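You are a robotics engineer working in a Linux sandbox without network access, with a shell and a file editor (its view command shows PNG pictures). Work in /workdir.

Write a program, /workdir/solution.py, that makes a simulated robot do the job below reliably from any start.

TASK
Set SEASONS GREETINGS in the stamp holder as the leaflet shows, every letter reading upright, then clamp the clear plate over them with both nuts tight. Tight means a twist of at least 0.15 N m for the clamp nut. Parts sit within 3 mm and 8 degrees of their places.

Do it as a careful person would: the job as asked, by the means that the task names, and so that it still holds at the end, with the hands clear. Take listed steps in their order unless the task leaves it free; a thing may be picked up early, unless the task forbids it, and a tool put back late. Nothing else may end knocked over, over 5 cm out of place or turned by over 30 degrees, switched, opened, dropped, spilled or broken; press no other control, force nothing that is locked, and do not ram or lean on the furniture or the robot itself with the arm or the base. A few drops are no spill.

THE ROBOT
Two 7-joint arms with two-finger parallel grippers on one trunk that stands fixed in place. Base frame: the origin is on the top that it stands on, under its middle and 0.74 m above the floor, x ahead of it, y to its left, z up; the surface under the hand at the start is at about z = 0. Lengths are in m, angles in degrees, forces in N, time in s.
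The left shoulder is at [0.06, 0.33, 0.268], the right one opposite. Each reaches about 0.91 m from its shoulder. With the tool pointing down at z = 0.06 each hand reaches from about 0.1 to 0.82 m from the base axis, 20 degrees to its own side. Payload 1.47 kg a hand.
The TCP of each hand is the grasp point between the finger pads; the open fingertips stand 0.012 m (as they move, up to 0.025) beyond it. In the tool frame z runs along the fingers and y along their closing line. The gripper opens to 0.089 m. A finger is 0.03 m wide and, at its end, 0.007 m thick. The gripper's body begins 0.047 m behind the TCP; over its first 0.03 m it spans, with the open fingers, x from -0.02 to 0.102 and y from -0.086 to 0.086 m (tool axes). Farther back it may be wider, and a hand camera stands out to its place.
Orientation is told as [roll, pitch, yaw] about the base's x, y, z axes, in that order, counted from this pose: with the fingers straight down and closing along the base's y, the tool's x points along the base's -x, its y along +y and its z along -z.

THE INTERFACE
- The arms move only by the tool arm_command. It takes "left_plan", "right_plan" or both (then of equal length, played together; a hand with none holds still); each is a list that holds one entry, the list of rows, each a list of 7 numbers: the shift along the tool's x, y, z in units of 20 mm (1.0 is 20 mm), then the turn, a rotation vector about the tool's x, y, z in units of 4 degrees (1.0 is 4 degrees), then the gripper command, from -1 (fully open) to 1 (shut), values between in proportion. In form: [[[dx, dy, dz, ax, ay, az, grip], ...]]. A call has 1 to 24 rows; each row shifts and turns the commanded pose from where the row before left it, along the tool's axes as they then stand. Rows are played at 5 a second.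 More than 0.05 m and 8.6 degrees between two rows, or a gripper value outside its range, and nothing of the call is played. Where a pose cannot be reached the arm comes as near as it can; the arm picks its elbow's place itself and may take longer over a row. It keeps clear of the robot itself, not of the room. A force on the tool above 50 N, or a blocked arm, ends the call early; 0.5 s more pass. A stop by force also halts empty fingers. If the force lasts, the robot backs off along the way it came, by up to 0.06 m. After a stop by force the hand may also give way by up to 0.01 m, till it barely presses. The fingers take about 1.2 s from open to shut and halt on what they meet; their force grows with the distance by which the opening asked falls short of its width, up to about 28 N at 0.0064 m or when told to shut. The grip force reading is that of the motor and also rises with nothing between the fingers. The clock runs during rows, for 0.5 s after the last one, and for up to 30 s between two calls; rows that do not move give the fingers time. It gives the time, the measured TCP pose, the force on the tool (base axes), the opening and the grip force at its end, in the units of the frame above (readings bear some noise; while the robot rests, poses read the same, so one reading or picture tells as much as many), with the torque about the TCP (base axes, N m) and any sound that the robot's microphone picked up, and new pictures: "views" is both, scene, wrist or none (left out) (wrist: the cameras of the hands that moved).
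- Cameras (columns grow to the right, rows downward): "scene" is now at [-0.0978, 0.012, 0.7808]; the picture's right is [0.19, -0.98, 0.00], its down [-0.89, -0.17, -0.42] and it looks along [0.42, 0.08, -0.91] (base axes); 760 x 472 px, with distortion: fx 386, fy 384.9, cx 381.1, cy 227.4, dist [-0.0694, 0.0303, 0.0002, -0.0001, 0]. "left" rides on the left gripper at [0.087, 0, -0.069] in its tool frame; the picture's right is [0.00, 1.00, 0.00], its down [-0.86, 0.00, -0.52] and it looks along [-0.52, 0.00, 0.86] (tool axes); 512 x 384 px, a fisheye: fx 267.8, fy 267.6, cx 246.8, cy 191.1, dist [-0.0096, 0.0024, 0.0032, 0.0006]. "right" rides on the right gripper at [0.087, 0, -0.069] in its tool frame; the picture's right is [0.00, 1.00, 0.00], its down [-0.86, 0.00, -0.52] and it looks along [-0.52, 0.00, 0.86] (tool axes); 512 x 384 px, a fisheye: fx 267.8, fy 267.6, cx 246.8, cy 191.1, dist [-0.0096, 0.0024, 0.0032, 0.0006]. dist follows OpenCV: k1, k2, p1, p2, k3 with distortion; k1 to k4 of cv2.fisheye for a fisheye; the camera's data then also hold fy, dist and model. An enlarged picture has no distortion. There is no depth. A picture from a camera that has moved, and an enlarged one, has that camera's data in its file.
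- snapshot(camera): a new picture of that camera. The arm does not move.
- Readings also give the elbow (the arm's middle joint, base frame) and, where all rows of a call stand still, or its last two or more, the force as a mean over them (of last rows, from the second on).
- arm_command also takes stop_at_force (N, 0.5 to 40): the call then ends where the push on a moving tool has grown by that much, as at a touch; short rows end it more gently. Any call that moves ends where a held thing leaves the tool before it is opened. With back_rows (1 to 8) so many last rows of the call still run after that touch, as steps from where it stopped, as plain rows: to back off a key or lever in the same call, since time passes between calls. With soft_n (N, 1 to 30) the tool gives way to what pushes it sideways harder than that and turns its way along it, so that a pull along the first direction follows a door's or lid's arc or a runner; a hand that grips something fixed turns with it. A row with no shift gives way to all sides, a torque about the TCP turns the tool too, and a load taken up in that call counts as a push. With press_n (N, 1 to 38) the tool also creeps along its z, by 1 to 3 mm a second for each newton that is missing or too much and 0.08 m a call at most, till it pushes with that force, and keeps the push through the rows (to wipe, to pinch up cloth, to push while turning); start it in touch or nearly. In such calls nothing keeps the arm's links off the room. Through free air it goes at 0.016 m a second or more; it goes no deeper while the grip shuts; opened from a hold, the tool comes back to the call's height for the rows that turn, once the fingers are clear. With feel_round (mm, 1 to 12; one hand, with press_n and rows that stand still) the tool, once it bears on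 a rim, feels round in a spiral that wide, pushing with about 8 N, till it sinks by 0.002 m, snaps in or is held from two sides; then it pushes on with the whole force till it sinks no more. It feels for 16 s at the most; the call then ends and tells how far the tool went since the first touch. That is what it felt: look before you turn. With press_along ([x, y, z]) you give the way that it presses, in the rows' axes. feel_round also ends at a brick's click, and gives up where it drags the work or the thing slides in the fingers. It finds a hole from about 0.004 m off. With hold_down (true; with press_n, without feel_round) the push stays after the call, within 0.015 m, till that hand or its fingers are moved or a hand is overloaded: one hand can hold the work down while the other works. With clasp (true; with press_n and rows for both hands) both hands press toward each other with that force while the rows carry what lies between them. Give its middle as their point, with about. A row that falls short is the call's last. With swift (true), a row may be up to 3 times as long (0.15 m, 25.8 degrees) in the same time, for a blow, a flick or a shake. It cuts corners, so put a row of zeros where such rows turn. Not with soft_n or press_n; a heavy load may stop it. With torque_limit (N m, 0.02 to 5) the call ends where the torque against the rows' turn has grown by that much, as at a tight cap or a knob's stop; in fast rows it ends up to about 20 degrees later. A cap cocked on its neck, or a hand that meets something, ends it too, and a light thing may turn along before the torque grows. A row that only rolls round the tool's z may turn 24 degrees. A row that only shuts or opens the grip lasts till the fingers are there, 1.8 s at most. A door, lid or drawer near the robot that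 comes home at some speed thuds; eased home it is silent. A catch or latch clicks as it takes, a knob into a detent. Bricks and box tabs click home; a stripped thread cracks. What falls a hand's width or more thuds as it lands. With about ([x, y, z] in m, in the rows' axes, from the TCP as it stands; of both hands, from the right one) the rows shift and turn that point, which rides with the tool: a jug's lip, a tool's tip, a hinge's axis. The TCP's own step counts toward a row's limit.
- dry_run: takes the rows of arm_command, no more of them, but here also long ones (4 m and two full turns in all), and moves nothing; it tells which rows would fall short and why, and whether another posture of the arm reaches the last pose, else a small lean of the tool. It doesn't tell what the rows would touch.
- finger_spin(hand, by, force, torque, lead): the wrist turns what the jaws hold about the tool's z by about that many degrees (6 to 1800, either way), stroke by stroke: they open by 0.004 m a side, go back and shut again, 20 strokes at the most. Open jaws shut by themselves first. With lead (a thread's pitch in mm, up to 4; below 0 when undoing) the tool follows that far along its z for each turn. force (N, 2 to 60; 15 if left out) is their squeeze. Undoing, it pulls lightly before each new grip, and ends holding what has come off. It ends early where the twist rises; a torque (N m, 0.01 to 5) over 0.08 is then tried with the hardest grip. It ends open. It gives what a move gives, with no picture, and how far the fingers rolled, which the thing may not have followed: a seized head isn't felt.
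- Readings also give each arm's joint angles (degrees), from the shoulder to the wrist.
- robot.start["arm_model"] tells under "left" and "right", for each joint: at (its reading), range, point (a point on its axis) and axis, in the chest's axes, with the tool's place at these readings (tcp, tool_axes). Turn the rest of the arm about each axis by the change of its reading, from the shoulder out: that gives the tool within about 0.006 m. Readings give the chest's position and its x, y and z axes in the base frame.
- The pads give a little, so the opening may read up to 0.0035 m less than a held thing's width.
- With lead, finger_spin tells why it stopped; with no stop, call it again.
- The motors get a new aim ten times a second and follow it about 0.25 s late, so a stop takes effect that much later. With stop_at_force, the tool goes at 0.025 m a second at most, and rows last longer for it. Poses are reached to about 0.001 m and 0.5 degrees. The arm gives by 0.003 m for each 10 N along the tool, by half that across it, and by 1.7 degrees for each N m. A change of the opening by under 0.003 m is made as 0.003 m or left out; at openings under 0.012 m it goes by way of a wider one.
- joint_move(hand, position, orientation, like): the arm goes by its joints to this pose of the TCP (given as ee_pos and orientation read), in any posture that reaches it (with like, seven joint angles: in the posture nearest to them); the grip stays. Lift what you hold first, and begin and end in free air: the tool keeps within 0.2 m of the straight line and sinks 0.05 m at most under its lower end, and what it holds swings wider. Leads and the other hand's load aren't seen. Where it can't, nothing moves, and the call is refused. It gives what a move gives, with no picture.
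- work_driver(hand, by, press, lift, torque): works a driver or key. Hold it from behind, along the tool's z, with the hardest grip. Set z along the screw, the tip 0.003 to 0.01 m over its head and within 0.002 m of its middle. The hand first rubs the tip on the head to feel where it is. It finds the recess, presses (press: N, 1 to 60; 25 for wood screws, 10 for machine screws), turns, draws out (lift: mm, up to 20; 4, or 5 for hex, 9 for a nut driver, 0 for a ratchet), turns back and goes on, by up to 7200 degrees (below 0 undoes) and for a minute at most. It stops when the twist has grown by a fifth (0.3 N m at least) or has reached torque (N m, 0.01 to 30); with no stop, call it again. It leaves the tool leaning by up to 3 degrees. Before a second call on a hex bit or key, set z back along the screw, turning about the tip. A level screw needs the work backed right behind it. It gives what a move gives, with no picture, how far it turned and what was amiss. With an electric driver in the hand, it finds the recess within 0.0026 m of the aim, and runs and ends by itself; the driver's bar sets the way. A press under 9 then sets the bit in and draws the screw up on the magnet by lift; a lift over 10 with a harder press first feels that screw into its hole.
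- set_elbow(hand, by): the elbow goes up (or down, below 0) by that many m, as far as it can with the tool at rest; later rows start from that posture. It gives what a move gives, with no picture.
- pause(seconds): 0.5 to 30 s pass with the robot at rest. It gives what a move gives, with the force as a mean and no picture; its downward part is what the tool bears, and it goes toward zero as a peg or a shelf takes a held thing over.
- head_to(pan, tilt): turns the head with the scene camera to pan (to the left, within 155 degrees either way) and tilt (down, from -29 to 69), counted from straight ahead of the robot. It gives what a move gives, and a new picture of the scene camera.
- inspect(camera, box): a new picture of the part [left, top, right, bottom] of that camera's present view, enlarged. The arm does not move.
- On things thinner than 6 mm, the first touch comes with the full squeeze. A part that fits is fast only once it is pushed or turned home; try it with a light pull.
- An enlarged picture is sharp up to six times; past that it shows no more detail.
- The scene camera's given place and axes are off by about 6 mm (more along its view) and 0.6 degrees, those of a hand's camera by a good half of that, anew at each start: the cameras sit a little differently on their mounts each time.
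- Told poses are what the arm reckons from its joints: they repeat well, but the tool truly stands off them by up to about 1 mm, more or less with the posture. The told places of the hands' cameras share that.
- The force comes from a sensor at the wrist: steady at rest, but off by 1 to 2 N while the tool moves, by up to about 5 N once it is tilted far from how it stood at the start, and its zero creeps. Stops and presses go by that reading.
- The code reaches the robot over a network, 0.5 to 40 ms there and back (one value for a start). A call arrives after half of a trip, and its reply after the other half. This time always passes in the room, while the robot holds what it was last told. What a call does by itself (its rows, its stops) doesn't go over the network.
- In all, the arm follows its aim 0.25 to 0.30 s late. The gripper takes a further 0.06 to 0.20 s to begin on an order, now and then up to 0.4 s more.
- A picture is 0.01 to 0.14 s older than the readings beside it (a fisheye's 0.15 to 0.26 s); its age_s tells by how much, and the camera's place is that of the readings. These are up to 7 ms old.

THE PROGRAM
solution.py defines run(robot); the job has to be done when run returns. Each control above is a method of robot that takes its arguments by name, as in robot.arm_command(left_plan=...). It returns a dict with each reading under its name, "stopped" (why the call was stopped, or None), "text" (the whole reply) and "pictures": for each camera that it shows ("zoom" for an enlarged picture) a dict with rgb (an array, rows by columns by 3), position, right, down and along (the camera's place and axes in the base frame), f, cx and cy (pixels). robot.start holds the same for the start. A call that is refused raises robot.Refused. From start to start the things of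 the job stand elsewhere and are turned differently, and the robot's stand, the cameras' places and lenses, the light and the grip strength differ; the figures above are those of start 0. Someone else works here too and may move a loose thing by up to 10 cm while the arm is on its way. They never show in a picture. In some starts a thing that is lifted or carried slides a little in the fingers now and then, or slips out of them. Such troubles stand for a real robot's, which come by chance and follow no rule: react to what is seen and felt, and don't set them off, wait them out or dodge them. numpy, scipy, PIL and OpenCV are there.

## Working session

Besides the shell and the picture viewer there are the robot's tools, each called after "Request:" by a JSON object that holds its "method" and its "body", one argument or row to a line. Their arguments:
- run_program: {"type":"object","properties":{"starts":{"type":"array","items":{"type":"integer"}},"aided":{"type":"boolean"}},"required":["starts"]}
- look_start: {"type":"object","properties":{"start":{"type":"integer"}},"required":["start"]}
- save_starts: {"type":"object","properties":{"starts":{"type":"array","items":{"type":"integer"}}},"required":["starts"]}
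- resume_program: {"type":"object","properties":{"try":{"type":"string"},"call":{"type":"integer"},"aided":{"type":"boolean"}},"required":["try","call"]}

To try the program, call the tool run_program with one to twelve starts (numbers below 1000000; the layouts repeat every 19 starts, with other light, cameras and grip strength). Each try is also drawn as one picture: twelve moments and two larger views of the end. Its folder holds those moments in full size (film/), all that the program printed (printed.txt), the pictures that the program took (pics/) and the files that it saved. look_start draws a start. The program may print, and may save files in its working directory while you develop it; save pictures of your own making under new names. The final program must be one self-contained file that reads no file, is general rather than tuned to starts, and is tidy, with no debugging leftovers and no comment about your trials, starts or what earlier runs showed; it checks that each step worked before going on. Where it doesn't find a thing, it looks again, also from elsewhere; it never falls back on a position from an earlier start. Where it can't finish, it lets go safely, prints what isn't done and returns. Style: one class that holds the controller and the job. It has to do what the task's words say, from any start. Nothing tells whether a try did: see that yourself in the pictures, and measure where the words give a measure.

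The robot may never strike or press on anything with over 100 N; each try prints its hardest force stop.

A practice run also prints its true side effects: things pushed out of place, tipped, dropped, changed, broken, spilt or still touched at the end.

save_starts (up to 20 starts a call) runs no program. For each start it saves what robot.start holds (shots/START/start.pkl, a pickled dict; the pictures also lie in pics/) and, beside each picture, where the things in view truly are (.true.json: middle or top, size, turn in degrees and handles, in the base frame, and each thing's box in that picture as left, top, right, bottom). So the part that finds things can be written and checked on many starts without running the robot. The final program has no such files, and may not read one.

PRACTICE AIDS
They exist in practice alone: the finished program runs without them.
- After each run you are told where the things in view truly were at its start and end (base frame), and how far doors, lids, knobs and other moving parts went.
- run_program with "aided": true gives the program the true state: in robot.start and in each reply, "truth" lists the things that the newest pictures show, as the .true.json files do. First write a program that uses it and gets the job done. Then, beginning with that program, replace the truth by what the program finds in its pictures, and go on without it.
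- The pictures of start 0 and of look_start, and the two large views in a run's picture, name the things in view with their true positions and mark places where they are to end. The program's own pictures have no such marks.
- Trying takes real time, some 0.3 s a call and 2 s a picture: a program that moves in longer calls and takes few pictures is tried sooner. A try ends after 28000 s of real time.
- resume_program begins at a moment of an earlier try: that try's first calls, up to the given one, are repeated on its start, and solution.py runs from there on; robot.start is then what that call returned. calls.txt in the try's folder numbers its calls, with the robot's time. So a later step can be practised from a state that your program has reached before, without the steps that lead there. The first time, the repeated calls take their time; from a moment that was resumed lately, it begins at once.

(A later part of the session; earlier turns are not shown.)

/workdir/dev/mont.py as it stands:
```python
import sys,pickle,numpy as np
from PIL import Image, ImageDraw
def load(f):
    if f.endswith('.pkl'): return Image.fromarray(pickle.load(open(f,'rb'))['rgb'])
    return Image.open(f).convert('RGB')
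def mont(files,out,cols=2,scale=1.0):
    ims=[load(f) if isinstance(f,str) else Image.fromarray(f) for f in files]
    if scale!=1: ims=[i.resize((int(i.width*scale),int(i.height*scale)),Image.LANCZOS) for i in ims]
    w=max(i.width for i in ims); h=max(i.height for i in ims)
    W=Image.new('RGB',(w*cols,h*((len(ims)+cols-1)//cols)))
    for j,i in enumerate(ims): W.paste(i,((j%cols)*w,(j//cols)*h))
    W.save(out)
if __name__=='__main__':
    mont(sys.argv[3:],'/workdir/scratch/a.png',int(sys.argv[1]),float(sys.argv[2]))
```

View /workdir/runs/039_start109/film.png

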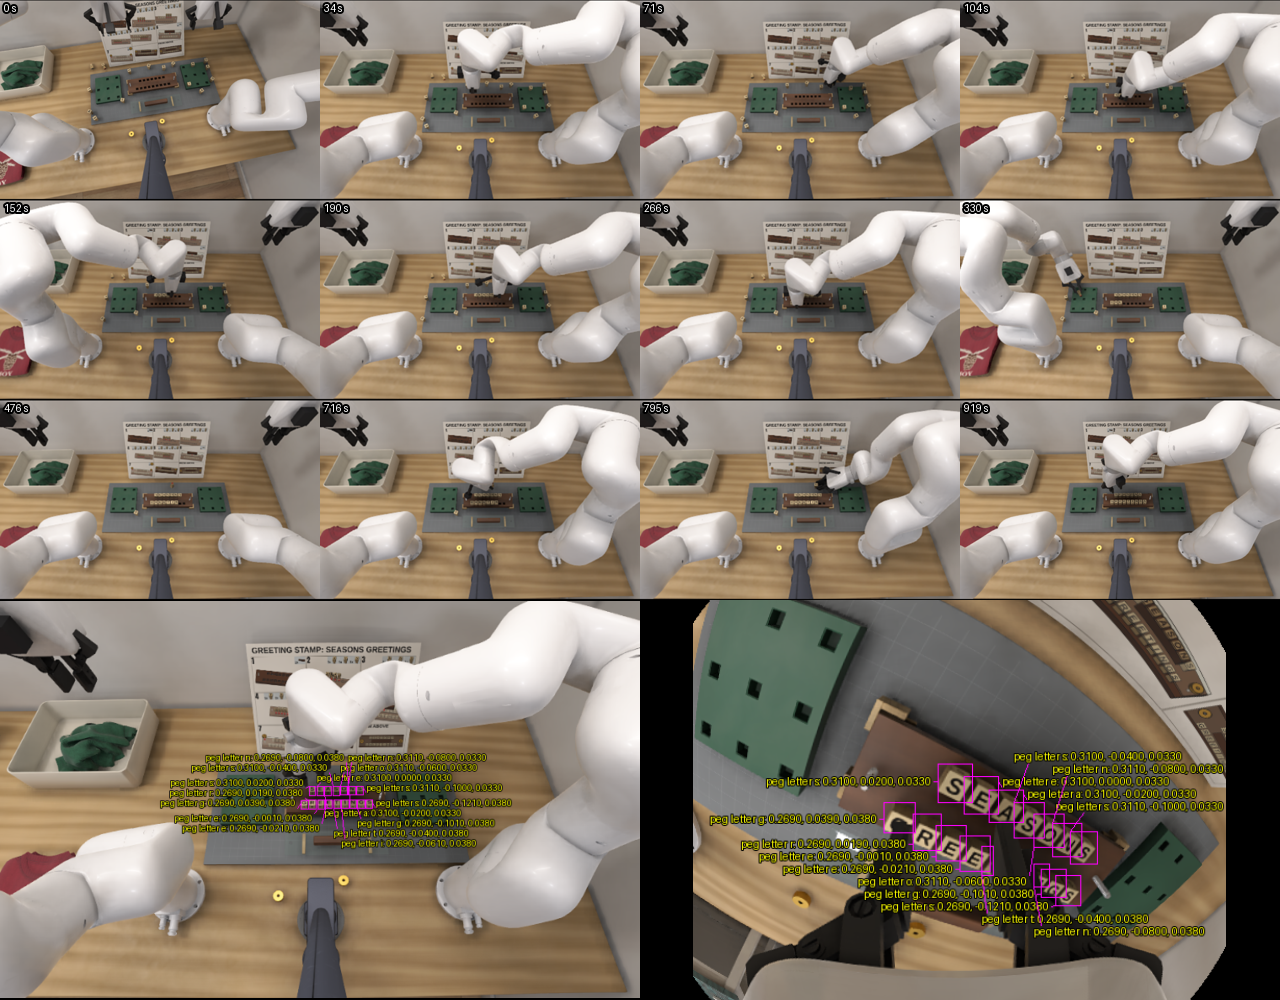

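```bash
cd /workdir && awk '$1>812' runs/039_start109/log.txt | cut -c1-330 | head -120
```

```text
 814.4  1294 c466   travel left [ 269. -105.  127.] [ 64.  10.   0. 123.   0.  47. 154.]
 815.5  1295 c467   glide left err [ 0.  -0.1 -0.1] [0.2 0.3 0.5] z 97.4 F [0.0, -0.2, -0.4] w 16.0 
 815.5  1296 c468     fit v468 sup 0.95 [268.51 -99.77  79.14] [-0.8  0.5  0.6]
 815.5  1296 c468     fit v468 sup 0.26 [290.01 -40.85   0.29] [ 0.  -0.   0.1]
 815.5  1296 c468 held shift [ 0.38 -0.2  -0.27] [ 0.2 -1.  -0. ] goal [ 0.2  -1.1   0.29] 
 816.8  1298 c469   glide left err [-0.2 -0.  -0.1] [ 0.  -0.1 -0.4] z 81.4 F [-0.1, -0.3, -0.5] w 16.0 
 820.1  1304 c470   glide left err [-0.1  0.5  1.1] [ 0.1 -0.1  0.1] z 58.1 F [-0.6, 0.9, 2.5] w 16.0 
 822.8  1311 c472   glide left err [0.2 0.2 0.2] [ 0.  -0.  -0.1] z 102.4 F [0.0, -0.4, -0.7] w 25.9 
 822.8  1312 c473     locate v473 sup 0.93 [ 269.01 -100.01   40.27] [-1.7  0.1  0. ]
 822.8  1312 c473     fit v473 sup 0.85 [269.02 -99.83  40.12] [-0. -0.  0.]
 822.8  1312 c473 measure peg G [269.02 -99.83  40.12] [-0. -0.  0.] tilt 0 
 822.8  1312 c473 plan S ('right', 'S', [219.0, 116.0, 37.0], 'tilt 0/0', [-6.0, 0.0, 18.5], 'FINAL')
 827.1  1315 c474   travel left [300. 380. 440.] [-11. -39.  -0. 115.  -0. 104. -11.]
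 829.4  1317 c475   travel right [221. 122. 101.] [ 68.  12.   3. 124.  -1.  43.   1.]
 830.4  1318 c476   glide right err [ 0.   0.1 -0.3] [ 0.   0.1 -0. ] z 100.2 F [0.1, 0.1, 0.2] w 25.9 
 830.4  1319 c477     locate v477 sup 0.91 [219.06 116.03  37.63] [  0.3   1.  161. ]
 830.4  1319 c477     fit v477 sup 0.90 [218.96 115.75  37.1 ] [  0.    0.  161.1]
 830.4  1319 c477 measure peg S [218.96 115.75  37.1 ] [  0.    0.  161.1] tilt 0 
 830.4  1319 c477 plan S ('right', 'S', [219.0, 116.0, 37.0], 'tilt 0/0', [-6.0, 0.0, 18.5], 'FINAL')
 831.7  1320 c478   glide right err [-0.1 -0.3  0.5] [-0.1  0.1 -0.1] z 78.1 F [-0.2, -0.3, 0.2] w 25.9 
 833.6  1322 c479   glide right err [0.4 0.1 0.4] [-0.  -0.4  0.4] z 56.0 F [-0.5, 0.0, 0.7] w 25.9 
 836.5  1326 c481   glide right err [0.2 0.  0.1] [-0. -0.  0.] z 126.1 F [-0.2, 0.0, 0.5] w 16.0 
 839.9  1331 c482   travel right [ 269. -126.  128.] [ 40. -27.   4. 160.   3.  47. 132.]
 841.2  1333 c483   glide right err [ 0.  -0.8  0. ] [ 0.1 -0.   0.1] z 97.9 F [-0.4, 0.6, 0.2] w 16.0 
 841.2  1334 c484     fit v484 sup 0.81 [ 268.2  -120.54   79.06] [ 0.8 -0.3  0.1]
 841.2  1334 c484     fit v484 sup 0.25 [289.92 -40.03   0.5 ] [0.  0.  0.2]
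 841.2  1334 c484 held shift [0.19 0.83 0.04] [ 0.3 -0.7 -0.1] goal [ 0.21 -0.29  0.5 ] 
 842.5  1335 c485   glide right err [-0.4 -1.   0.3] [-0.  -0.2  0.1] z 82.7 F [-0.4, 0.1, 0.7] w 16.0 
 845.8  1342 c486   glide right err [-0.1  0.1  1.2] [-0.   0.2  0.1] z 59.1 F [0.0, 2.6, 2.3] w 16.0 
 848.3  1346 c488   glide right err [-0.5 -0.4 -0.6] [ 0. -0. -0.] z 102.1 F [-0.2, 0.2, 0.7] w 25.9 
 848.3  1347 c489     locate v489 sup 0.93 [ 268.73 -120.76   39.9 ] [ 0.6 -0.7  0.3]
 848.3  1347 c489     fit v489 sup 0.90 [ 268.65 -120.86   39.98] [ 0.  -0.   0.5]
 848.3  1347 c489 measure peg S [ 268.65 -120.86   39.98] [ 0.  -0.   0.5] tilt 0 
 851.9  1350 c490   travel right [ 300. -350.  440.] [ -5. -40.  -0. 115.   0. 104.  -5.]
 851.9  1351 c491 plan plate ('left', None, [180.0, -40.0, 22.0], 'tilt 1/0', [-15.0, -0.0, 29.0], 'FINAL')
 855.8  1354 c493   travel left [181. -56.  96.] [ 65.   1.   7. 140.   1.  40. -18.]
 856.8  1355 c494   glide left err [ 0.1 -0.2 -0.1] [-0.1  0.   0. ] z 95.6 F [-0.2, -0.3, -0.4] w 28.8 
 856.8  1357 c495     fit v495 sup 0.77 [179.84 -39.55  22.86] [-0.1  0.  -0.1]
 856.8  1357 c495     fit v495 sup 0.98 [179.88 -39.48  22.57] [ 0.1 -0.1 -0.1]
 856.8  1357 c495     fit v495 sup 0.76 [179.83 -39.55  22.87] [-0.1  0.1 -0.1]
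 856.8  1357 c495     fit v495 sup 0.98 [179.87 -39.48  22.58] [ 0.1 -0.  -0.1]
 856.8  1357 c495     fit v495 sup 0.38 [180.54 -39.46  18.59] [-2.6 -2.7 -0.4]
 856.8  1357 c495     fit v495 sup 0.52 [180.65 -39.31  19.08] [-2.3 -3.2 -0.1]
 856.8  1357 c495     fit v495 sup 0.45 [179.87 -39.82  18.31] [-4.6 -0.4 -0. ]
 856.8  1357 c495     fit v495 sup 0.52 [179.87 -40.01  19.11] [-4.2 -0.3 -0.1]
 856.8  1357 c495     fit v495 sup 0.51 [179.88 -39.58  24.7 ] [ 2.  -0.1 -0.1]
 856.8  1357 c495     fit v495 sup 0.53 [179.96 -39.33  23.81] [ 1.9 -0.2 -0.2]
 856.8  1358 c495     fit v495 sup 0.43 [180.9  -36.02  17.26] [ 1.9 -5.  -0.2]
 856.8  1358 c495     fit v495 sup 0.55 [180.88 -36.21  17.5 ] [ 2.2 -4.8 -0.4]
 856.8  1358 c495     fit v495 sup 0.63 [179.84 -39.54  22.03] [-0.8 -0.  -0.1]
 856.8  1358 c495     fit v495 sup 0.99 [179.87 -39.54  21.98] [-0.6 -0.1 -0.1]
 856.8  1358 c495     fit v495 sup 0.48 [179.79 -39.66  20.31] [-2.4 -0.  -0. ]
 856.8  1358 c495     fit v495 sup 0.53 [179.83 -39.73  20.76] [-2.1 -0.1 -0.1]
 856.8  1358 c495     fit v495 sup 0.50 [180.89 -35.92  16.93] [ 5.3 -5.1 -0.6]
 856.8  1358 c495     fit v495 sup 0.85 [180.89 -36.02  17.  ] [ 5.  -5.  -0.7]
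 856.8  1358 c495     fit v495 sup 0.24 [180.81 -36.82  19.68] [ 5.6 -4.2 -0.4]
 856.8  1358 c495     fit v495 sup 0.56 [180.77 -36.87  19.45] [ 5.1 -4.  -0.5]
 856.8  1358 c495     fit v495 sup 0.77 [179.84 -39.55  22.86] [-0.1  0.  -0.1]
 856.8  1358 c495     fit v495 sup 0.98 [179.88 -39.48  22.57] [ 0.1 -0.1 -0.1]
 856.8  1358 c495     fit v495 sup 0.71 [179.89 -39.58  21.2 ] [-1.5 -0.2 -0.1]
 856.8  1358 c495     fit v495 sup 0.91 [179.91 -39.47  21.75] [-0.7 -0.3 -0.1]
 856.8  1359 c495     fit v495 sup 0.71 [179.89 -39.58  21.17] [-1.5 -0.2 -0.1]
 856.8  1359 c495     fit v495 sup 0.92 [179.92 -39.46  21.74] [-0.7 -0.3 -0.1]
 856.8  1359 c495     fit v495 sup 0.72 [179.88 -39.63  21.35] [-1.5 -0.2 -0.1]
 856.8  1359 c495     fit v495 sup 0.92 [179.9  -39.51  21.84] [-0.8 -0.2 -0.1]
 856.8  1359 c495     fit v495 sup 0.51 [179.89 -39.58  24.82] [ 2.2 -0.1 -0.1]
 856.8  1359 c495     fit v495 sup 0.54 [179.96 -39.32  23.91] [ 2.  -0.2 -0.2]
 856.8  1359 c495     fit v495 sup 0.50 [179.91 -39.52  23.9 ] [ 1.4 -0.2 -0.1]
 856.8  1359 c495     fit v495 sup 0.56 [179.96 -39.34  23.2 ] [ 1.2 -0.3 -0.2]
 856.8  1359 c495     fit v495 sup 0.62 [179.85 -39.54  22.03] [-0.8 -0.  -0.1]
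 856.8  1359 c495     fit v495 sup 0.99 [179.88 -39.53  21.98] [-0.6 -0.1 -0.1]
 856.8  1359 c495     fit v495 sup 0.71 [179.89 -39.61  21.27] [-1.5 -0.2 -0.1]
 856.8  1359 c495     fit v495 sup 0.92 [179.91 -39.49  21.79] [-0.7 -0.3 -0.1]
 856.8  1360 c495     fit v495 sup 0.52 [179.56 -40.22  29.94] [6.1 0.1 0.1]
 856.8  1360 c495     fit v495 sup 0.56 [179.61 -39.89  29.39] [6.4 0.  0.2]
 856.8  1360 c495     fit v495 sup 0.53 [179.6  -40.16  29.39] [5.8 0.  0. ]
 856.8  1360 c495     fit v495 sup 0.54 [179.63 -39.77  28.77] [ 6.1 -0.   0.2]
 856.8  1360 c495 measure plate None [179.88 -39.48  22.57] [ 0.1 -0.1 -0.1] tilt 0 
 856.8  1360 c495 plan plate ('left', None, [180.0, -39.0, 23.0], 'tilt 0/0', [-15.0, -0.0, 29.0], 'FINAL')
 861.2  1363 c496   glide left err [0.3 0.3 0.5] [0.2 0.5 0.2] z 74.0 F [-0.2, -0.3, -0.8] w 28.8 
 863.1  1365 c497   glide left err [-0.1 -0.6 -0.3] [ 0.2 -0.   0.1] z 51.2 F [-0.1, -0.2, -0.4] w 28.8 
 866.2  1370 c499   glide left err [ 0.3 -0.4 -0.5] [0.  0.1 0. ] z 120.7 F [-0.4, -0.5, -1.7] w 17.9 
 867.1  1372 c500   travel left [220. -55. 146.] [ 62.  -3.   6. 135.   0.  48. -23.]
 868.2  1373 c501   glide left err [-0.2 -0.   0.3] [-0.  -0.1  0.3] z 116.0 F [-0.3, -0.2, -1.7] w 17.9 
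 868.2  1374 c502     fit v502 sup 0.49 [220.05 -40.25  86.96] [0.5 0.1 0.2]
 868.2  1375 c502     locate v502 sup 0.54 [220.41 -40.72  89.71] [ 4.1 -0.1 -0.1]
 868.2  1375 c502     locate v502 sup 0.53 [219.92 -40.31  85.77] [0.2 0.2 0.2]
 868.2  1375 c502     fit v502 sup 0.35 [290.14 -39.87  -0.19] [ 0. -0. -0.]
 868.2  1375 c502 held shift [ 2.89 -0.62 -1.19] [ 0.  -4.1  0.4] goal [ 0.24 -0.09 -0.19] 
 869.6  1376 c503   glide left err [ 0.2 -0.1  0.4] [ 0.3 -0.1 -0.2] z 114.7 F [-0.2, -0.3, -1.7] w 17.9 
 869.6  1377 c504     fit v504 sup 0.57 [220.48 -39.8   87.79] [ 0.1 -0.3 -0.3]
 869.6  1378 c504     locate v504 sup 0.54 [220.57 -39.62  88.67] [-0.4 -0.4 -0.3]
 869.6  1378 c504     locate v504 sup 0.54 [220.56 -39.62  88.65] [-0.4 -0.3 -0.3]
 869.6  1378 c504     fit v504 sup 0.38 [289.96 -40.05  -0.46] [ 0.  -0.  -0.1]
 869.6  1378 c504 held shift [-0.08 -0.1  -0.34] [0.2 0.2 0.2] goal [ 0.06 -0.27 -0.46] 
 871.7  1385 c505   glide left err [ 0.8 -0.1 -0.3] [-0.4  0.2  0.1] z 113.2 F [-0.3, -0.4, -1.5] w 17.9 
 872.9  1388 c506   glide left err [ 2.9 -1.7  8. ] [ 0.1 -0.3  0. ] z 105.5 F [-0.3, 3.1, 13.0] w 17.9 STOP
 874.1  1392 c507   stopped arm_command stopped in row 4 (left hand): the force on the tool changed  [[0.2, -0.2, -0.2], [-0.4, -0.3, 0.5]]
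 874.1  1392 c507   glide left err [ 2.4 -1.2 27.6] [-0.3 -0.5  0.1] z 105.6 F [0.2, -0.2, -0.2] w 17.9 STOP
 881.5  1412 c508   stopped arm_command stopped in row 3 (left hand): it sank and bears again, or is held from two sides; the commanded pose is now the measured one [[-0.4, 0.4, 0.0], [-0.5, -0.2, 0.6]]
 881.5  1412 c508   text left joints allow a turn about the tool's z of: [140.0, -210.0] | the left tool went since the first touch: [0.0026, -0.0015, -0.0114] | stopped in row 3 (left hand): it sank and bears again, or is held from two sides; the commanded pose is now the measured one
 881.5  1412 c508 MISHAP in insert the plate does not go in
 881.5  1412 c508 RECOVER holds True
 882.8  1414 c509   glide left err [ 0.  -0.1 -0.1] [ 0.1 -0.1 -0.1] z 133.8 F [-0.1, -0.4, -1.5] w 17.9 
 884.7  1416 c511   travel left [180. -55. 106.] [ 61.  -1.  12. 140.   0.  41. -17.]
 886.2  1418 c512   glide left err [0.7 0.2 0. ] [0.3 0.1 0.1] z 76.2 F [-0.2, -0.4, -1.4] w 17.9 
 888.9  1422 c513   stopped arm_command stopped in row 11 (left hand): the force on the tool changed [[-0.5, -0.2, -0.6], [-0.4, -0.1, 0.7]]
 888.9  1422 c513   glide left err [ 0.4 -0.4  8.7] [ 0.  -0.   0.1] z 59.9 F [-0.5, -0.2, -0.6] w 17.9 STOP
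 891.6  1425 c515   glide left err [-0.3  0.5  0. ] [-0. -0.  0.] z 104.9 F [-0.3, -0.3, -0.5] w 28.5 
 893.1  1426 c516   glide left err [-0.4  0.4  0.2] [-0. -0.  0.] z 150.1 F [-0.2, -0.1, -0.6] w 28.5 
 895.4  1429 c517   travel left [300. 380. 440.] [-11. -39.  -0. 115.  -0. 104. -11.]
 895.4  1456 c526 survey nut(56,96,8) plate(181,-38,21) nut(90,-53,8)
 895.4  1469 c527     read E 0.51 [-1.6 -0.2] 180
 917.9  1472 c529   travel right [311.  20. 130.] [ 48.   1.   6. 133.   0.  46.  25.]
 918.8  1472 c530   glide right err [-0.2  0.1  0.2] [ 0.4 -0.2  0.3] z 130.2 F [-0.4, 0.0, 0.7] w 35.8 
 918.8  1473 c531     locate v531 sup 0.93 [311.41  19.93  42.6 ] [-0.3  7.9  1.1]
 918.8  1473 c531 measure peg S [311.41  19.93  42.6 ] [-0.3  7.9  1.1] tilt 8 
 918.8  1473 c531 MISHAP in check_letters the S is no longer in its place
 918.8  1473 c531 RECOVER holds False
```

```bash
cd /workdir && cat dev/sv.py; python3 dev/sv.py 039_start109 2 1.0 495 502 504 531
```

```text
# python3 dev/sv.py RUNDIR cols scale id id ...   -> scratch/a.png with fits drawn (id:  plain picture with 'n' suffix)
import sys,pickle,cv2,numpy as np,glob
sys.path.insert(0,'/workdir/dev')
from mont import mont
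d=glob.glob('/workdir/runs/'+sys.argv[1]+'*')[0];fits=[]
try:
    f=open(d+'/fits.pkl','rb')
    while 1: fits.append(pickle.load(f))
except Exception: pass
ims=[];z=float(sys.argv[3])
for a in sys.argv[4:]:
    i=int(a.rstrip('n'));v=pickle.load(open(d+'/v%04d.pkl'%i,'rb'));im=cv2.resize(cv2.imdecode(v.image,1),None,fx=z,fy=z,interpolation=cv2.INTER_AREA if z<1 else cv2.INTER_CUBIC)
    if not a.endswith('n'):
        for k,(j,px,s) in enumerate([f for f in fits if f[0]==i][-2:]):
            for u in px: cv2.circle(im,tuple(int(x) for x in ((u+.5)*z-.5)*16),14,[(0,255,0),(255,0,255)][k],-1,cv2.LINE_AA,4)
    cv2.putText(im,str(i),(3,14),0,.5,(255,255,0),1);ims.append(im)
mont(ims,'/workdir/scratch/a.png',int(sys.argv[2]))
```

View /workdir/scratch/a.png

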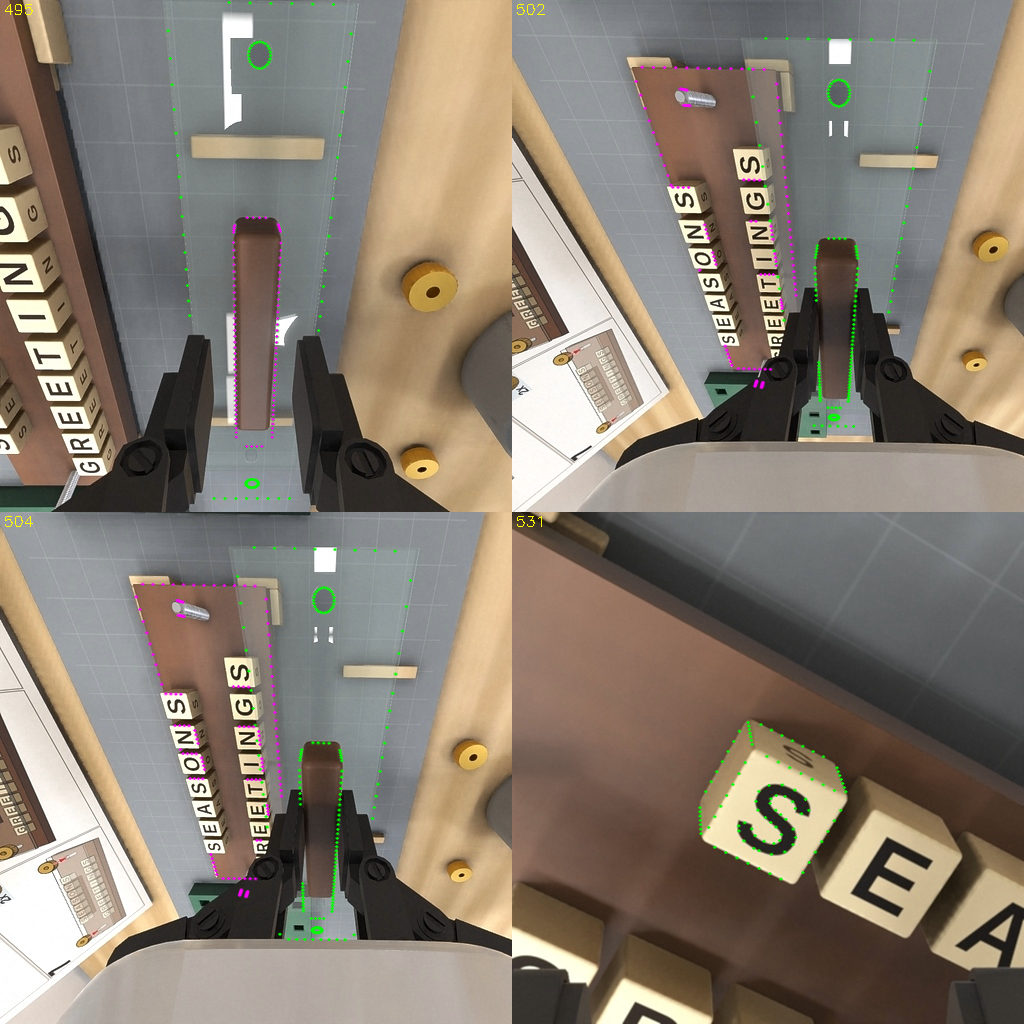

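```bash
cd /workdir && cat src/d_pictures.py
```

```text
# ------------------------------------------------------------------------------------ pictures
# A view is a pinhole picture: its image, the camera's pose, focal length f and centre, the boxes
# that block its sight, and the jig's pose.

REACHES = (2.5, 1.8, 1.2, 0.8, 0.6)     # how far the rounds of a fit look for edges


def camera_pose(picture):
    return from_axes(picture["position"], [picture[axis] for axis in ("right", "down", "along")])


def changed(record, **values):
    return SimpleNamespace(**{**vars(record), **values})


def project(view, points):
    local = (np.asarray(points, float) - view.pose[:3, 3]) @ view.pose[:3, :3]
    return local[..., :2] / np.maximum(local[..., 2:], 1.0) * view.f + view.centre


def along_sight(view, point, height):
    """The point at that height which the view shows at the same pixel."""
    eye = view.pose[:3, 3]
    return eye + (point - eye) * (height - eye[2]) / (point[2] - eye[2])


def point_at(view, pixel, height):
    ahead = moved(view.pose, np.append((pixel - view.centre) / view.f, 1.0))
    return along_sight(view, ahead, height)


def pixel_size(view, point):
    return float((point - view.pose[:3, 3]) @ view.pose[:3, 2]) / view.f


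def in_picture(view, pixels, margin=2):
    height, width = view.image.shape[:2]
    return np.all((pixels > margin) & (pixels < (width - 1 - margin, height - 1 - margin)), axis=-1)


def shows(view, points):
    return in_picture(view, project(view, points)) & ~hidden(points, view.pose[:3, 3], view.blockers)


def without(view, solids):
    """The view with what these boxes cover painted out."""
    image = view.image.copy()
    for corners in corners_of(solids):
        outline = cv2.convexHull(np.clip(project(view, corners), -1e4, 1e4).astype(np.int32))
        cv2.fillConvexPoly(image, outline, (np.nan,) * 3)
    return changed(view, image=image, blockers=np.vstack([view.blockers, solids]))


def colours_at(image, pixels):
    grid = pixels.astype(np.float32).reshape(len(pixels), -1, 2)
    values = cv2.remap(image, grid[..., 0], grid[..., 1], cv2.INTER_LINEAR, borderMode=cv2.BORDER_REPLICATE)
    return values.reshape(pixels.shape[:-1] + image.shape[2:])


def plane_points(pose, half, step):
    """A grid on a pose's xy plane; as in a picture from above, rows run along -x, columns along -y."""
    x, y = (np.arange(round(h / step), -round(h / step) - 1, -1) * step for h in half)
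    return moved(pose, np.stack(np.broadcast_arrays(x[:, None], y[None], 0.0), axis=-1))


def flattened(view, points):
    """The picture as it falls on a grid of points."""
    pixels = project(view, points)
    row, column = len(pixels) // 2, pixels.shape[1] // 2
    stride = np.linalg.norm(pixels[row, column] - pixels[row, column - 1])
    image = cv2.GaussianBlur(view.image, (0, 0), 0.4 * stride) if stride > 1.5 else view.image
    return colours_at(image, pixels)


def find_edges(view, points, directions, reach):
    """The picture's edge nearest to each point: its pixel, its normal and how far it is trusted."""
    size = pixel_size(view, points.mean(axis=0))
    reach = max(reach / size, 1.5)
    step = max(0.5, reach / 12, 0.12 / size)
    pixels = project(view, points)
    tangents = unit(project(view, points + 0.1 * directions) - pixels)
    normals = tangents[:, ::-1] * (1, -1)
    count = math.ceil(reach / step) + 3
    offsets = np.arange(-count, count + 1) * step
    line = pixels[:, None] + normals[:, None] * offsets[:, None]
    spread = max(1.0, 0.3 / size)
    profile = sum(colours_at(view.image, line + tangents[:, None] * spread * k) for k in (-1, 0, 1))
    profile = np.log(profile / 3 + 20)
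    slope = np.linalg.norm(profile[:, 4:] + profile[:, 3:-1] - profile[:, 1:-3] - profile[:, :-4], axis=2) / 2
    slope = np.nan_to_num(slope)
    inner, offsets = slope[:, 1:-1], offsets[3:-3]
    peaks = (inner >= slope[:, 2:]) & (inner >= slope[:, :-2])
    best = np.argmax(peaks * np.sqrt(np.minimum(inner, 0.4)) * np.exp(-(offsets / reach) ** 2), axis=1)
    rows = np.arange(len(points))
    before, at, after = slope[rows, best], slope[rows, best + 1], slope[rows, best + 2]
    fraction = np.clip(0.5 * (before - after) / (before - 2 * at + after - 1e-9), -1, 1)
    found = pixels + normals * (offsets[best] + step * fraction)[:, None]
    return found, normals, np.clip((at * peaks[rows, best] - 0.015) / 0.06, 0, 1)


def match_edges(view, shape, pose, reach):
    """The share of a shape that the view shows, those points, and the picture's edges nearest to them."""
    points, directions = seen_edges(shape, pose, view.pose[:3, 3])
    shown = shows(view, moved(pose, points))
    if shown.sum() < 12:
        return None
    points, directions = points[shown], directions[shown] @ pose[:3, :3].T
    return (shown.mean(), points, *find_edges(view, moved(pose, points), directions, reach))


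def fit_shape(view, shape, pose, reaches, sigmas, anchor=None, axes=np.eye(4)):
    """Lay a shape's edges on those of a view.

    The sigmas tell how far the shape may shift along and turn about the given axes, counted from
    the anchor.  Gives the pose and its support: the share of the shape's edges that the picture bears
    out, in the direction where that share is least.
    """
    anchor = pose if anchor is None else anchor
    eye, camera = view.pose[:3, 3], view.pose[:3, :3]
    size = pixel_size(view, pose[:3, 3])
    noise = 0.12 + 0.4 * size
    stiffness = np.kron(np.eye(2), axes[:3, :3].T) / np.asarray(sigmas, float)[:, None]
    for reach in reaches:
        matches = match_edges(view, shape, pose, reach)
        if matches is None:
            return pose, 0.0
        share, points, found, normals, trust = matches
        for _ in range(3):
            world = moved(pose, points)
            local = (world - eye) @ camera
            error = np.sum((project(view, world) - found) * normals, axis=1) * size
            slant = -np.sum(normals * local[:, :2], axis=1) / local[:, 2]
            pull = np.column_stack([normals, slant]) @ camera.T * (view.f * size / local[:, 2:])
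            jacobian = np.hstack([pull, np.radians(np.cross(world - pose[:3, 3], pull))])
            weight = trust / (1 + (error / max(noise, reach / 3)) ** 2) / (2 * noise) ** 2
            strain = stiffness @ np.r_[(pose - anchor)[:3, 3], rotation_vector(pose @ inverse(anchor))]
            step = -np.linalg.solve(jacobian.T * weight @ jacobian + stiffness.T @ stiffness,
                                    jacobian.T @ (weight * error) + stiffness.T @ strain)
            pose = placed(frame(turn=step[3:]) @ pose, pose[:3, 3] + step[:3])
    borne = trust * np.exp(-(error / (2 * noise)) ** 2)
    weakest = np.linalg.eigvals(np.linalg.solve(normals.T @ normals + 1e-3 * np.eye(2),
                                                normals.T * borne @ normals)).real.min()
    return pose, float(weakest * min(1, 0.25 + share))


def calibrate(views, shape, seen_poses, pose, mount_sigmas, pose_sigmas):
    """How a camera sits on its mount, and the shape's pose, from where each view alone shows the shape."""
    sigmas = np.r_[mount_sigmas, pose_sigmas, np.full(3 * len(views), 0.05)]

    def solution(values):
        return frame(values[:3], values[3:6]), pose @ frame(values[6:9], values[9:12])

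    def errors(values, matches):
        mount, place = solution(values)
        result = [values / sigmas]
        for view, shift, (_, points, found, normals, trust) in zip(views, values[12:].reshape(-1, 3), matches):
            camera = changed(view, pose=frame(shift) @ view.pose @ mount)
            miss = np.sum((project(camera, moved(place, points)) - found) * normals, axis=1)
            result.append(trust * miss)
        return np.concatenate(result)

    values = np.zeros(len(sigmas))
    for loss, reach in (("linear", 0.8), ("soft_l1", 1.5), ("soft_l1", 0.8)):
        matches = [match_edges(view, shape, seen, reach) for view, seen in zip(views, seen_poses)]
        values = least_squares(errors, values, loss=loss, x_scale=sigmas, max_nfev=40, args=(matches,)).x
        mount, place = solution(values)
        seen_poses = [view.pose @ inverse(frame(shift) @ view.pose @ mount) @ place
                      for view, shift in zip(views, values[12:].reshape(-1, 3))]
    return solution(values)
```

```bash
cd /workdir && cat src/d_search.py
```

```text
# ------------------------------------------------------------------------------ finding things

def hues(image):
    """How red and how yellow each pixel is."""
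    logs = np.log(cv2.GaussianBlur(image, (0, 0), 1.0) + 4)
    return logs[..., 0] - logs[..., 1], logs[..., 1] - logs[..., 2]


def coloured_like(kind, image):
    red, yellow = hues(image)
    if kind == "glare":
        return (red < 0.08) & (yellow > 0.06) & (image[..., 1] > 200)
    if kind == "nut":
        return (yellow - red > 0.36) & (red > -0.06) & (red < 0.6)
    if kind == "peg":
        return (red > 0) & (yellow > 0.08) & (yellow < 0.75) & (yellow > red - 0.02)
    return (red > 0.17) & (red < 0.62) & (yellow > 0.05) & (yellow < red + 0.04)


def patches(mask, least):
    """The pixels (column, row) of each connected patch of a mask that has that many."""
    count, labels, stats, _ = cv2.connectedComponentsWithStats(mask.astype(np.uint8))
    found = []
    for label in range(1, count):
        left, top, width, height, area = stats[label]
        if area >= least:
            found.append(np.argwhere(labels[top:top + height, left:left + width] == label)[:, ::-1] + (left, top))
    return found


def resampled(view, point, size, half):
    """The part of a view that lies round a point, with pixels of the given size."""
    scale = pixel_size(view, point) / size
    image = cv2.GaussianBlur(view.image, (0, 0), 0.4 / scale) if scale < 0.7 else view.image
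    shift = np.asarray(half) - scale * project(view, point)
    image = cv2.warpAffine(image, np.c_[scale * np.eye(2), shift], (2 * half[0] + 1, 2 * half[1] + 1),
                           borderMode=cv2.BORDER_REPLICATE)
    return changed(view, image=image, f=view.f * scale, centre=view.centre * scale + shift)


def edge_evidence(image):
    """For eight directions of an edge's normal: how clearly each pixel has such an edge, from 0 to 1."""
    logs = np.log(image + 20)
    right, down = (cv2.Sobel(logs, cv2.CV_32F, *order) / 8 for order in ((1, 0), (0, 1)))
    slopes = np.array([np.linalg.norm(right * math.cos(turn) + down * math.sin(turn), axis=2)
                       for turn in np.arange(8) * np.pi / 8])
    return np.nan_to_num(np.clip((slopes - 1.2 * np.roll(slopes, 4, axis=0) - 0.012) / 0.05, 0, 1))


def search(view, shape, poses, span, kind=None, count=4):
    """Shift each of the poses across the line of sight; gives those whose edges then match best."""
    eye, centre = view.pose[:3, 3], poses[0][:3, 3]
    half = math.ceil(1.3 * np.linalg.norm(shape[0][:, :3], axis=1).max()) + span + 2
    small = resampled(view, centre, 1.0, (half, half))
    maps = [0.5 * (layer + cv2.dilate(layer, np.ones((3, 3)))) - 0.45 for layer in edge_evidence(small.image)]
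    maps.append(coloured_like(kind, small.image) - np.float32(1))
    windows = sliding_window_view(np.array(maps), (2 * span + 1, 2 * span + 1), axis=(1, 2))
    inside = KINDS[kind].inside if kind else np.zeros((0, 3))
    found = []
    for pose in poses:
        points, directions = seen_edges(shape, pose, eye)
        world = moved(pose, np.vstack([points, inside]))
        pixels = project(small, world)
        along = project(small, moved(pose, points + directions)) - pixels[:len(points)]
        layers = np.r_[np.round(np.arctan2(along[:, 0], -along[:, 1]) * 8 / np.pi) % 8, [8] * len(inside)]
        corners = np.clip(np.round(pixels) - span, 0, 2 * (half - span))
        layers, columns, rows = np.c_[layers, corners][shows(view, world)].astype(int).T
        scores = windows[layers, rows, columns].sum(axis=0)
        shift = np.array(np.unravel_index(np.argmax(scores), scores.shape))[::-1] - span
        shift = view.pose[:3, :2] @ shift * pixel_size(small, pose[:3, 3])
        found.append((scores.max(), frame(shift) @ pose))
    return [pose for _, pose in sorted(found, key=lambda entry: -entry[0])[:count]]


def best_of(fits):
    return max(fits, key=lambda fit: fit[1])


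def clearly_better(first, second, margin):
    """The second fit if its support is higher by that much, else the first."""
    return second if second[1] > first[1] + margin else first


def locate(view, shape, poses, span, sigmas, kind=None, count=4, **prior):
    """The best fit of a shape near some poses, and its support."""
    return best_of(fit_shape(view, shape, pose, REACHES, sigmas, **prior)
                   for pose in search(view, shape, poses, span, kind, count))


def turned_about(pose, turns):
    return [pose @ frame(turn=(0, 0, turn)) for turn in turns]


def brown_bars(view, height, length):
    """The poses, with y along them, of the brown patches that are about that long."""
    mask = cv2.morphologyEx(coloured_like("plate", view.image).astype(np.uint8), cv2.MORPH_OPEN, np.ones((3, 3)))
    found = []
    for pixels in patches(mask, 300):
        outline = cv2.convexHull(pixels)[:, 0]
        points = np.array([point_at(view, pixel, height)[:2] for pixel in outline], np.float32)
        middle, sides, turn = cv2.minAreaRect(points)
        if 0.8 * length < max(sides) < 1.3 * length and min(sides) < 0.5 * length:
            turn = (turn + 90 * (sides[0] > sides[1]) + 90) % 180 - 90
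            found.append(frame((*middle, 0), (0, 0, turn)))
    return found


def row_contrast(view, jig):
    """How much darker the view is at the rows' last sockets than one pitch beyond them."""
    points = moved(jig, ROW_ENDS)
    socket, wood = np.log(colours_at(cv2.GaussianBlur(view.image[..., 0], (0, 0), 1), project(view, points)) + 10)
    shown = shows(view, points[0]) & shows(view, points[1])
    return np.sum((wood - socket) * shown) / max(shown.sum(), 1)


def find_holder(view, guesses):
    """The jig's pose as this view alone shows it, or None.  Only the rows' ends tell fits one socket apart."""
    sigmas = (9, 9, 6, 0.7, 0.7, 5)
    for guess in guesses:
        poses = [pose for height in (0, -4, 4, -8, 8)
                 for pose in turned_about(raised(guess, height), (0, -1.5, 1.5, -3, 3))]
        pose, _ = locate(view, HOLDER_SHAPE, poses, 32, sigmas)
        pose = max((pose @ frame((0, shift, 0)) for shift in (-20, 0, 20)), key=lambda jig: row_contrast(view, jig))
        pose, support = fit_shape(view, HOLDER_SHAPE, pose, REACHES, sigmas, anchor=levelled(pose))
        if support > 0.5 and row_contrast(view, pose) > 0.5:
            return pose
    return None


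def find_leaflet(view, jig):
    """The leaflet's pose, from where its white meets the table's wood, or None."""
    wood = np.clip(sum(hues(view.image)), 0.2, 0.45)
    rim = np.array([(0, y, -1, 0) for y in range(-200, 201, 20)]
                   + [(x, 214 * side, 0, side) for x in range(10, 111, 10) for side in (1, -1)], float)
    outer, inner = (np.array([(*(row[:2] + away * row[2:]), 0, 1) for row in rim]) for away in (4, -4))
    shifts = np.array([frame((x, y, 1)) for x in range(120, 221, 2) for y in range(-150, 151, 3)])
    best, found = 0.1, None
    for turn in np.arange(-9, 9.1, 0.75):
        poses = jig @ shifts @ frame(turn=(0, 0, turn)) @ LEAFLET_LEAN
        outside, inside = (colours_at(wood, project(view, (poses @ points.T)[:, :3].transpose(0, 2, 1)))
                           for points in (outer, inner))
        scores = (outside - inside).mean(axis=1)
        if scores.max() > best:
            best, found = scores.max(), poses[np.argmax(scores)]
    if found is not None:
        found, _ = fit_shape(view, LEAFLET_SHAPE, found, (4, 3, 2), (5, 5, 0.1, 0.1, 0.5, 2))
    return found


def standardised(rows):
    return unit(rows - rows.mean(axis=-1, keepdims=True))


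def letter_pictures(step, turns):
    """Every letter at every turn as flattened() would show it, cut to the disc that any turn leaves on a face."""
    half = round(7.5 / step)
    disc = np.hypot(*np.ogrid[-half:half + 1, -half:half + 1]) * step < 7.3
    rows = []
    for loops, turn in itertools.product(GLYPHS.values(), turns):
        fine = np.ones((8 * half + 4, 8 * half + 4), np.float32)
        spin = frame(turn=(0, 0, turn))[:2, :2]
        cv2.fillPoly(fine, [np.round((4 * half + 1.5 - 4 / step * loop @ spin.T)[:, ::-1] * 16).astype(np.int32)
                            for loop in loops], 0, shift=4)
        rows.append(cv2.GaussianBlur(cv2.resize(fine, disc.shape, interpolation=cv2.INTER_AREA), (0, 0), 0.6)[disc])
    return SimpleNamespace(step=step, half=half, disc=disc, rows=standardised(np.array(rows)),
                           names=list(itertools.product(GLYPHS, turns)))


LETTERS_ANY_WAY = letter_pictures(0.5, range(0, 360, 5))
LETTERS_SQUARE = letter_pictures(0.2, range(0, 360, 90))


def read_letter(view, face, pictures, span):
    """The letter near a level face's middle: its name, the pose of its peg and how well it matches."""
    reach = (pictures.half + span) * pictures.step
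    grey = flattened(view, plane_points(face, (reach, reach), pictures.step)).mean(axis=2)
    windows = sliding_window_view(grey, pictures.disc.shape)[:, :, pictures.disc]
    scores = standardised(windows) @ pictures.rows.T
    row, column, index = np.unravel_index(np.argmax(scores), scores.shape)
    letter, turn = pictures.names[index]
    shift = (span - row) * pictures.step, (span - column) * pictures.step
    return letter, face @ frame((*shift, -8), (0, 0, turn)), float(scores.max())


def point_on_floor(view, pixel):
    """The middle of a small part at a pixel, on the holder or a rack if it shows these, else on the mat."""
    points = [point_at(view, pixel, level + 5) for level in (HOLDER_TOP, RACK_TOP, MAT_TOP)]
    return next((point for point in points if floor_under(view.jig, point) > point[2] - 6), points[-1])


def find_standing_pegs(view):
    height = MAT_TOP + 35
    size = pixel_size(view, point_at(view, np.array(view.image.shape[1::-1]) / 2, height))
    grey = cv2.GaussianBlur(view.image.mean(axis=2), (0, 0), 0.7)
    ground = cv2.morphologyEx(grey, cv2.MORPH_CLOSE, np.ones((round(2 / size) * 2 + 1,) * 2))
    found = []
    for pixels in patches(grey < 0.55 * ground, 10 / size ** 2):
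        if 6 < np.ptp(pixels, axis=0).max() * size < 17:
            face = frame(point_at(view, (pixels.min(axis=0) + pixels.max(axis=0)) / 2, height))
            letter, pose, score = read_letter(view, face, LETTERS_ANY_WAY, 4)
            if score > 0.82 and in_picture(view, project(view, face[:3, 3]), 9 / size):
                pose, support = fit_shape(view, LETTER_SHAPES[letter], pose, (1, 0.7), (2, 2, 0.1, 0.1, 0.1, 4))
                found.append((support, new_part("peg", pose, letter)))
    return found


def find_nut(view, point):
    """A nut in any posture near a point, and its support."""
    flat = best_of(locate(view, NUT_SHAPE, [frame(point, (turn, 0, 0))], 10, (4, 4, 3, 1, 1, 1), "nut")
                   for turn in (0, 180))
    tilted = locate(view, NUT_SHAPE, [placed(turn, point) for turn in leanings(10, 180)], 10,
                    (4, 4, 3, 15, 15, 15), "nut", count=14)
    return clearly_better(flat, tilted, 0.1)


def find_nuts(view):
    """Nuts show as patches of brass or, where the light glances off them, as larger pale ones."""
    brass, found = coloured_like("nut", view.image), []
    for mask, least in ((brass, 120), (brass | coloured_like("glare", view.image), 300)):
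        for pixels in patches(mask, 150):
            middle = point_on_floor(view, pixels.mean(axis=0))
            if least < len(pixels) * pixel_size(view, middle) ** 2 < 900 and in_picture(view, pixels, 1).all():
                pose, support = find_nut(view, middle)
                found.append((support, new_part("nut", pose)))
    return found


def find_plate(view, guess):
    """The plate near a pose, level or propped up, and its support.  The handle shows best, so it counts twice."""
    top, fits = frame((0, 0, 20)), []
    for _ in range(2):
        level = levelled(guess @ top)
        for pitch in (0, -4, 4, -8, 8):
            poses = [raised(level @ frame(turn=(pitch, 0, yaw)) @ frame(turn=(0, roll, 0)) @ inverse(top), lift)
                     for roll in range(-30, 31, 6) for yaw in (0, -2, 2) for lift in (0, -4, 4, -8, 8, 12)]
            for pose in search(view, PLATE_SHAPE, poses, 12, "plate", count=2):
                pose, whole = fit_shape(view, PLATE_SHAPE, pose, REACHES, (4, 4, 3, 4, 4, 4))
                pose, handle = fit_shape(view, HANDLE_SHAPE, pose, REACHES[2:], (0.8,) * 6)
                fits.append((pose, (whole + handle) / 2))
        guess, support = best_of(fits)
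    return guess, support


def find_plates(view):
    fits = [find_plate(view, raised(guess, 12)) for guess in brown_bars(view, 30, 110)]
    return [(support, new_part("plate", pose)) for pose, support in fits]


def wooden_corners(view):
    """Where wood-coloured things in front of the trunk have corners, each with its strength."""
    middle = point_at(view, np.array(view.image.shape[1::-1]) / 2 - 0.5, 15)
    half = np.array(view.image.shape[1::-1]) * pixel_size(view, middle) / 2
    small = resampled(view, middle, 1.0, half.astype(int))
    wood = cv2.morphologyEx(coloured_like("peg", small.image).astype(np.uint8), cv2.MORPH_OPEN, np.ones((6, 6)))
    near_wood = cv2.dilate(wood, np.ones((3, 3)))
    lines = np.array([cv2.GaussianBlur(layer * near_wood, (0, 0), 8) for layer in edge_evidence(small.image)])
    strength = np.minimum(lines, np.roll(lines, 4, axis=0)).max(axis=0)
    peaks = np.argwhere((strength >= cv2.dilate(strength, np.ones((25, 25)))) & (strength > 0.03))
    found = [(strength[row, column], point_on_floor(small, np.array([column, row]))) for row, column in peaks
             if in_picture(small, np.array([column, row]), 14)]
    return [(strength, point) for strength, point in found if point[0] > 50 and shows(view, point[None])[0]]


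def find_fallen_peg(view, point):
    """A peg in any posture near a point, and its support."""
    middle = frame((0, 0, 9))
    poses = [pose @ middle for turn in leanings(12, 180)
             for pose in turned_about(placed(turn, point), range(0, 90, 18))]
    return locate(view, PEG_SHAPE, poses, 20, (4, 4, 3, 15, 15, 15), "peg", count=12)


def find_again(view, part):
    """The pose that a close view shows for a known part, and its support."""
    if part.kind == "plate":
        return find_plate(view, part.pose)
    if part.kind == "nut":
        pose, support = find_nut(view, middle_of(part))
        fit = min(turned_about(pose, range(0, 360, 3)), key=lambda turned: angle(turned, part.pose)), support
    else:
        fit = locate(view, shape_of(part), turned_about(part.pose, (0, -8, 8)), 12, (4, 4, 3, 6, 6, 6), "peg")
        if fit[1] < 0.65:
            fit = best_of([fit, find_fallen_peg(view, middle_of(part))])
    if fit[1] < 0.7:
        centre = fit[0][:3, 3]
        depths = [placed(fit[0], along_sight(view, centre, centre[2] + lift)) for lift in (-18, -9, 9, 18, 27)]
        fit = clearly_better(fit, best_of(fit_shape(view, KINDS[part.kind].shape, pose, REACHES, (4, 4, 3, 8, 8, 8))
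                                          for pose in depths), 0.08)
    return fit


def rested(view, part, most):
    """A part's pose, moved along the line of sight by no more than that till it rests on something."""
    pose, centre = part.pose, part.pose[:3, 3]
    if tilt(pose) < 8:
        for seat in moved(view.jig, KINDS[part.kind].seats):
            point = along_sight(view, centre, seat[2])
            if np.linalg.norm(point - seat) < 5 and abs(seat[2] - centre[2]) < most:
                return placed(pose, point)
    lowest = corners_of(solids_of(part))[..., 2].min()
    for level in (MAT_TOP, 0, RACK_TOP, HOLDER_TOP):
        point = along_sight(view, centre, centre[2] - lowest + level)
        if abs(floor_under(view.jig, point) - level) < 0.5 and abs(level - lowest) < most:
            return placed(pose, point)
    return pose
```

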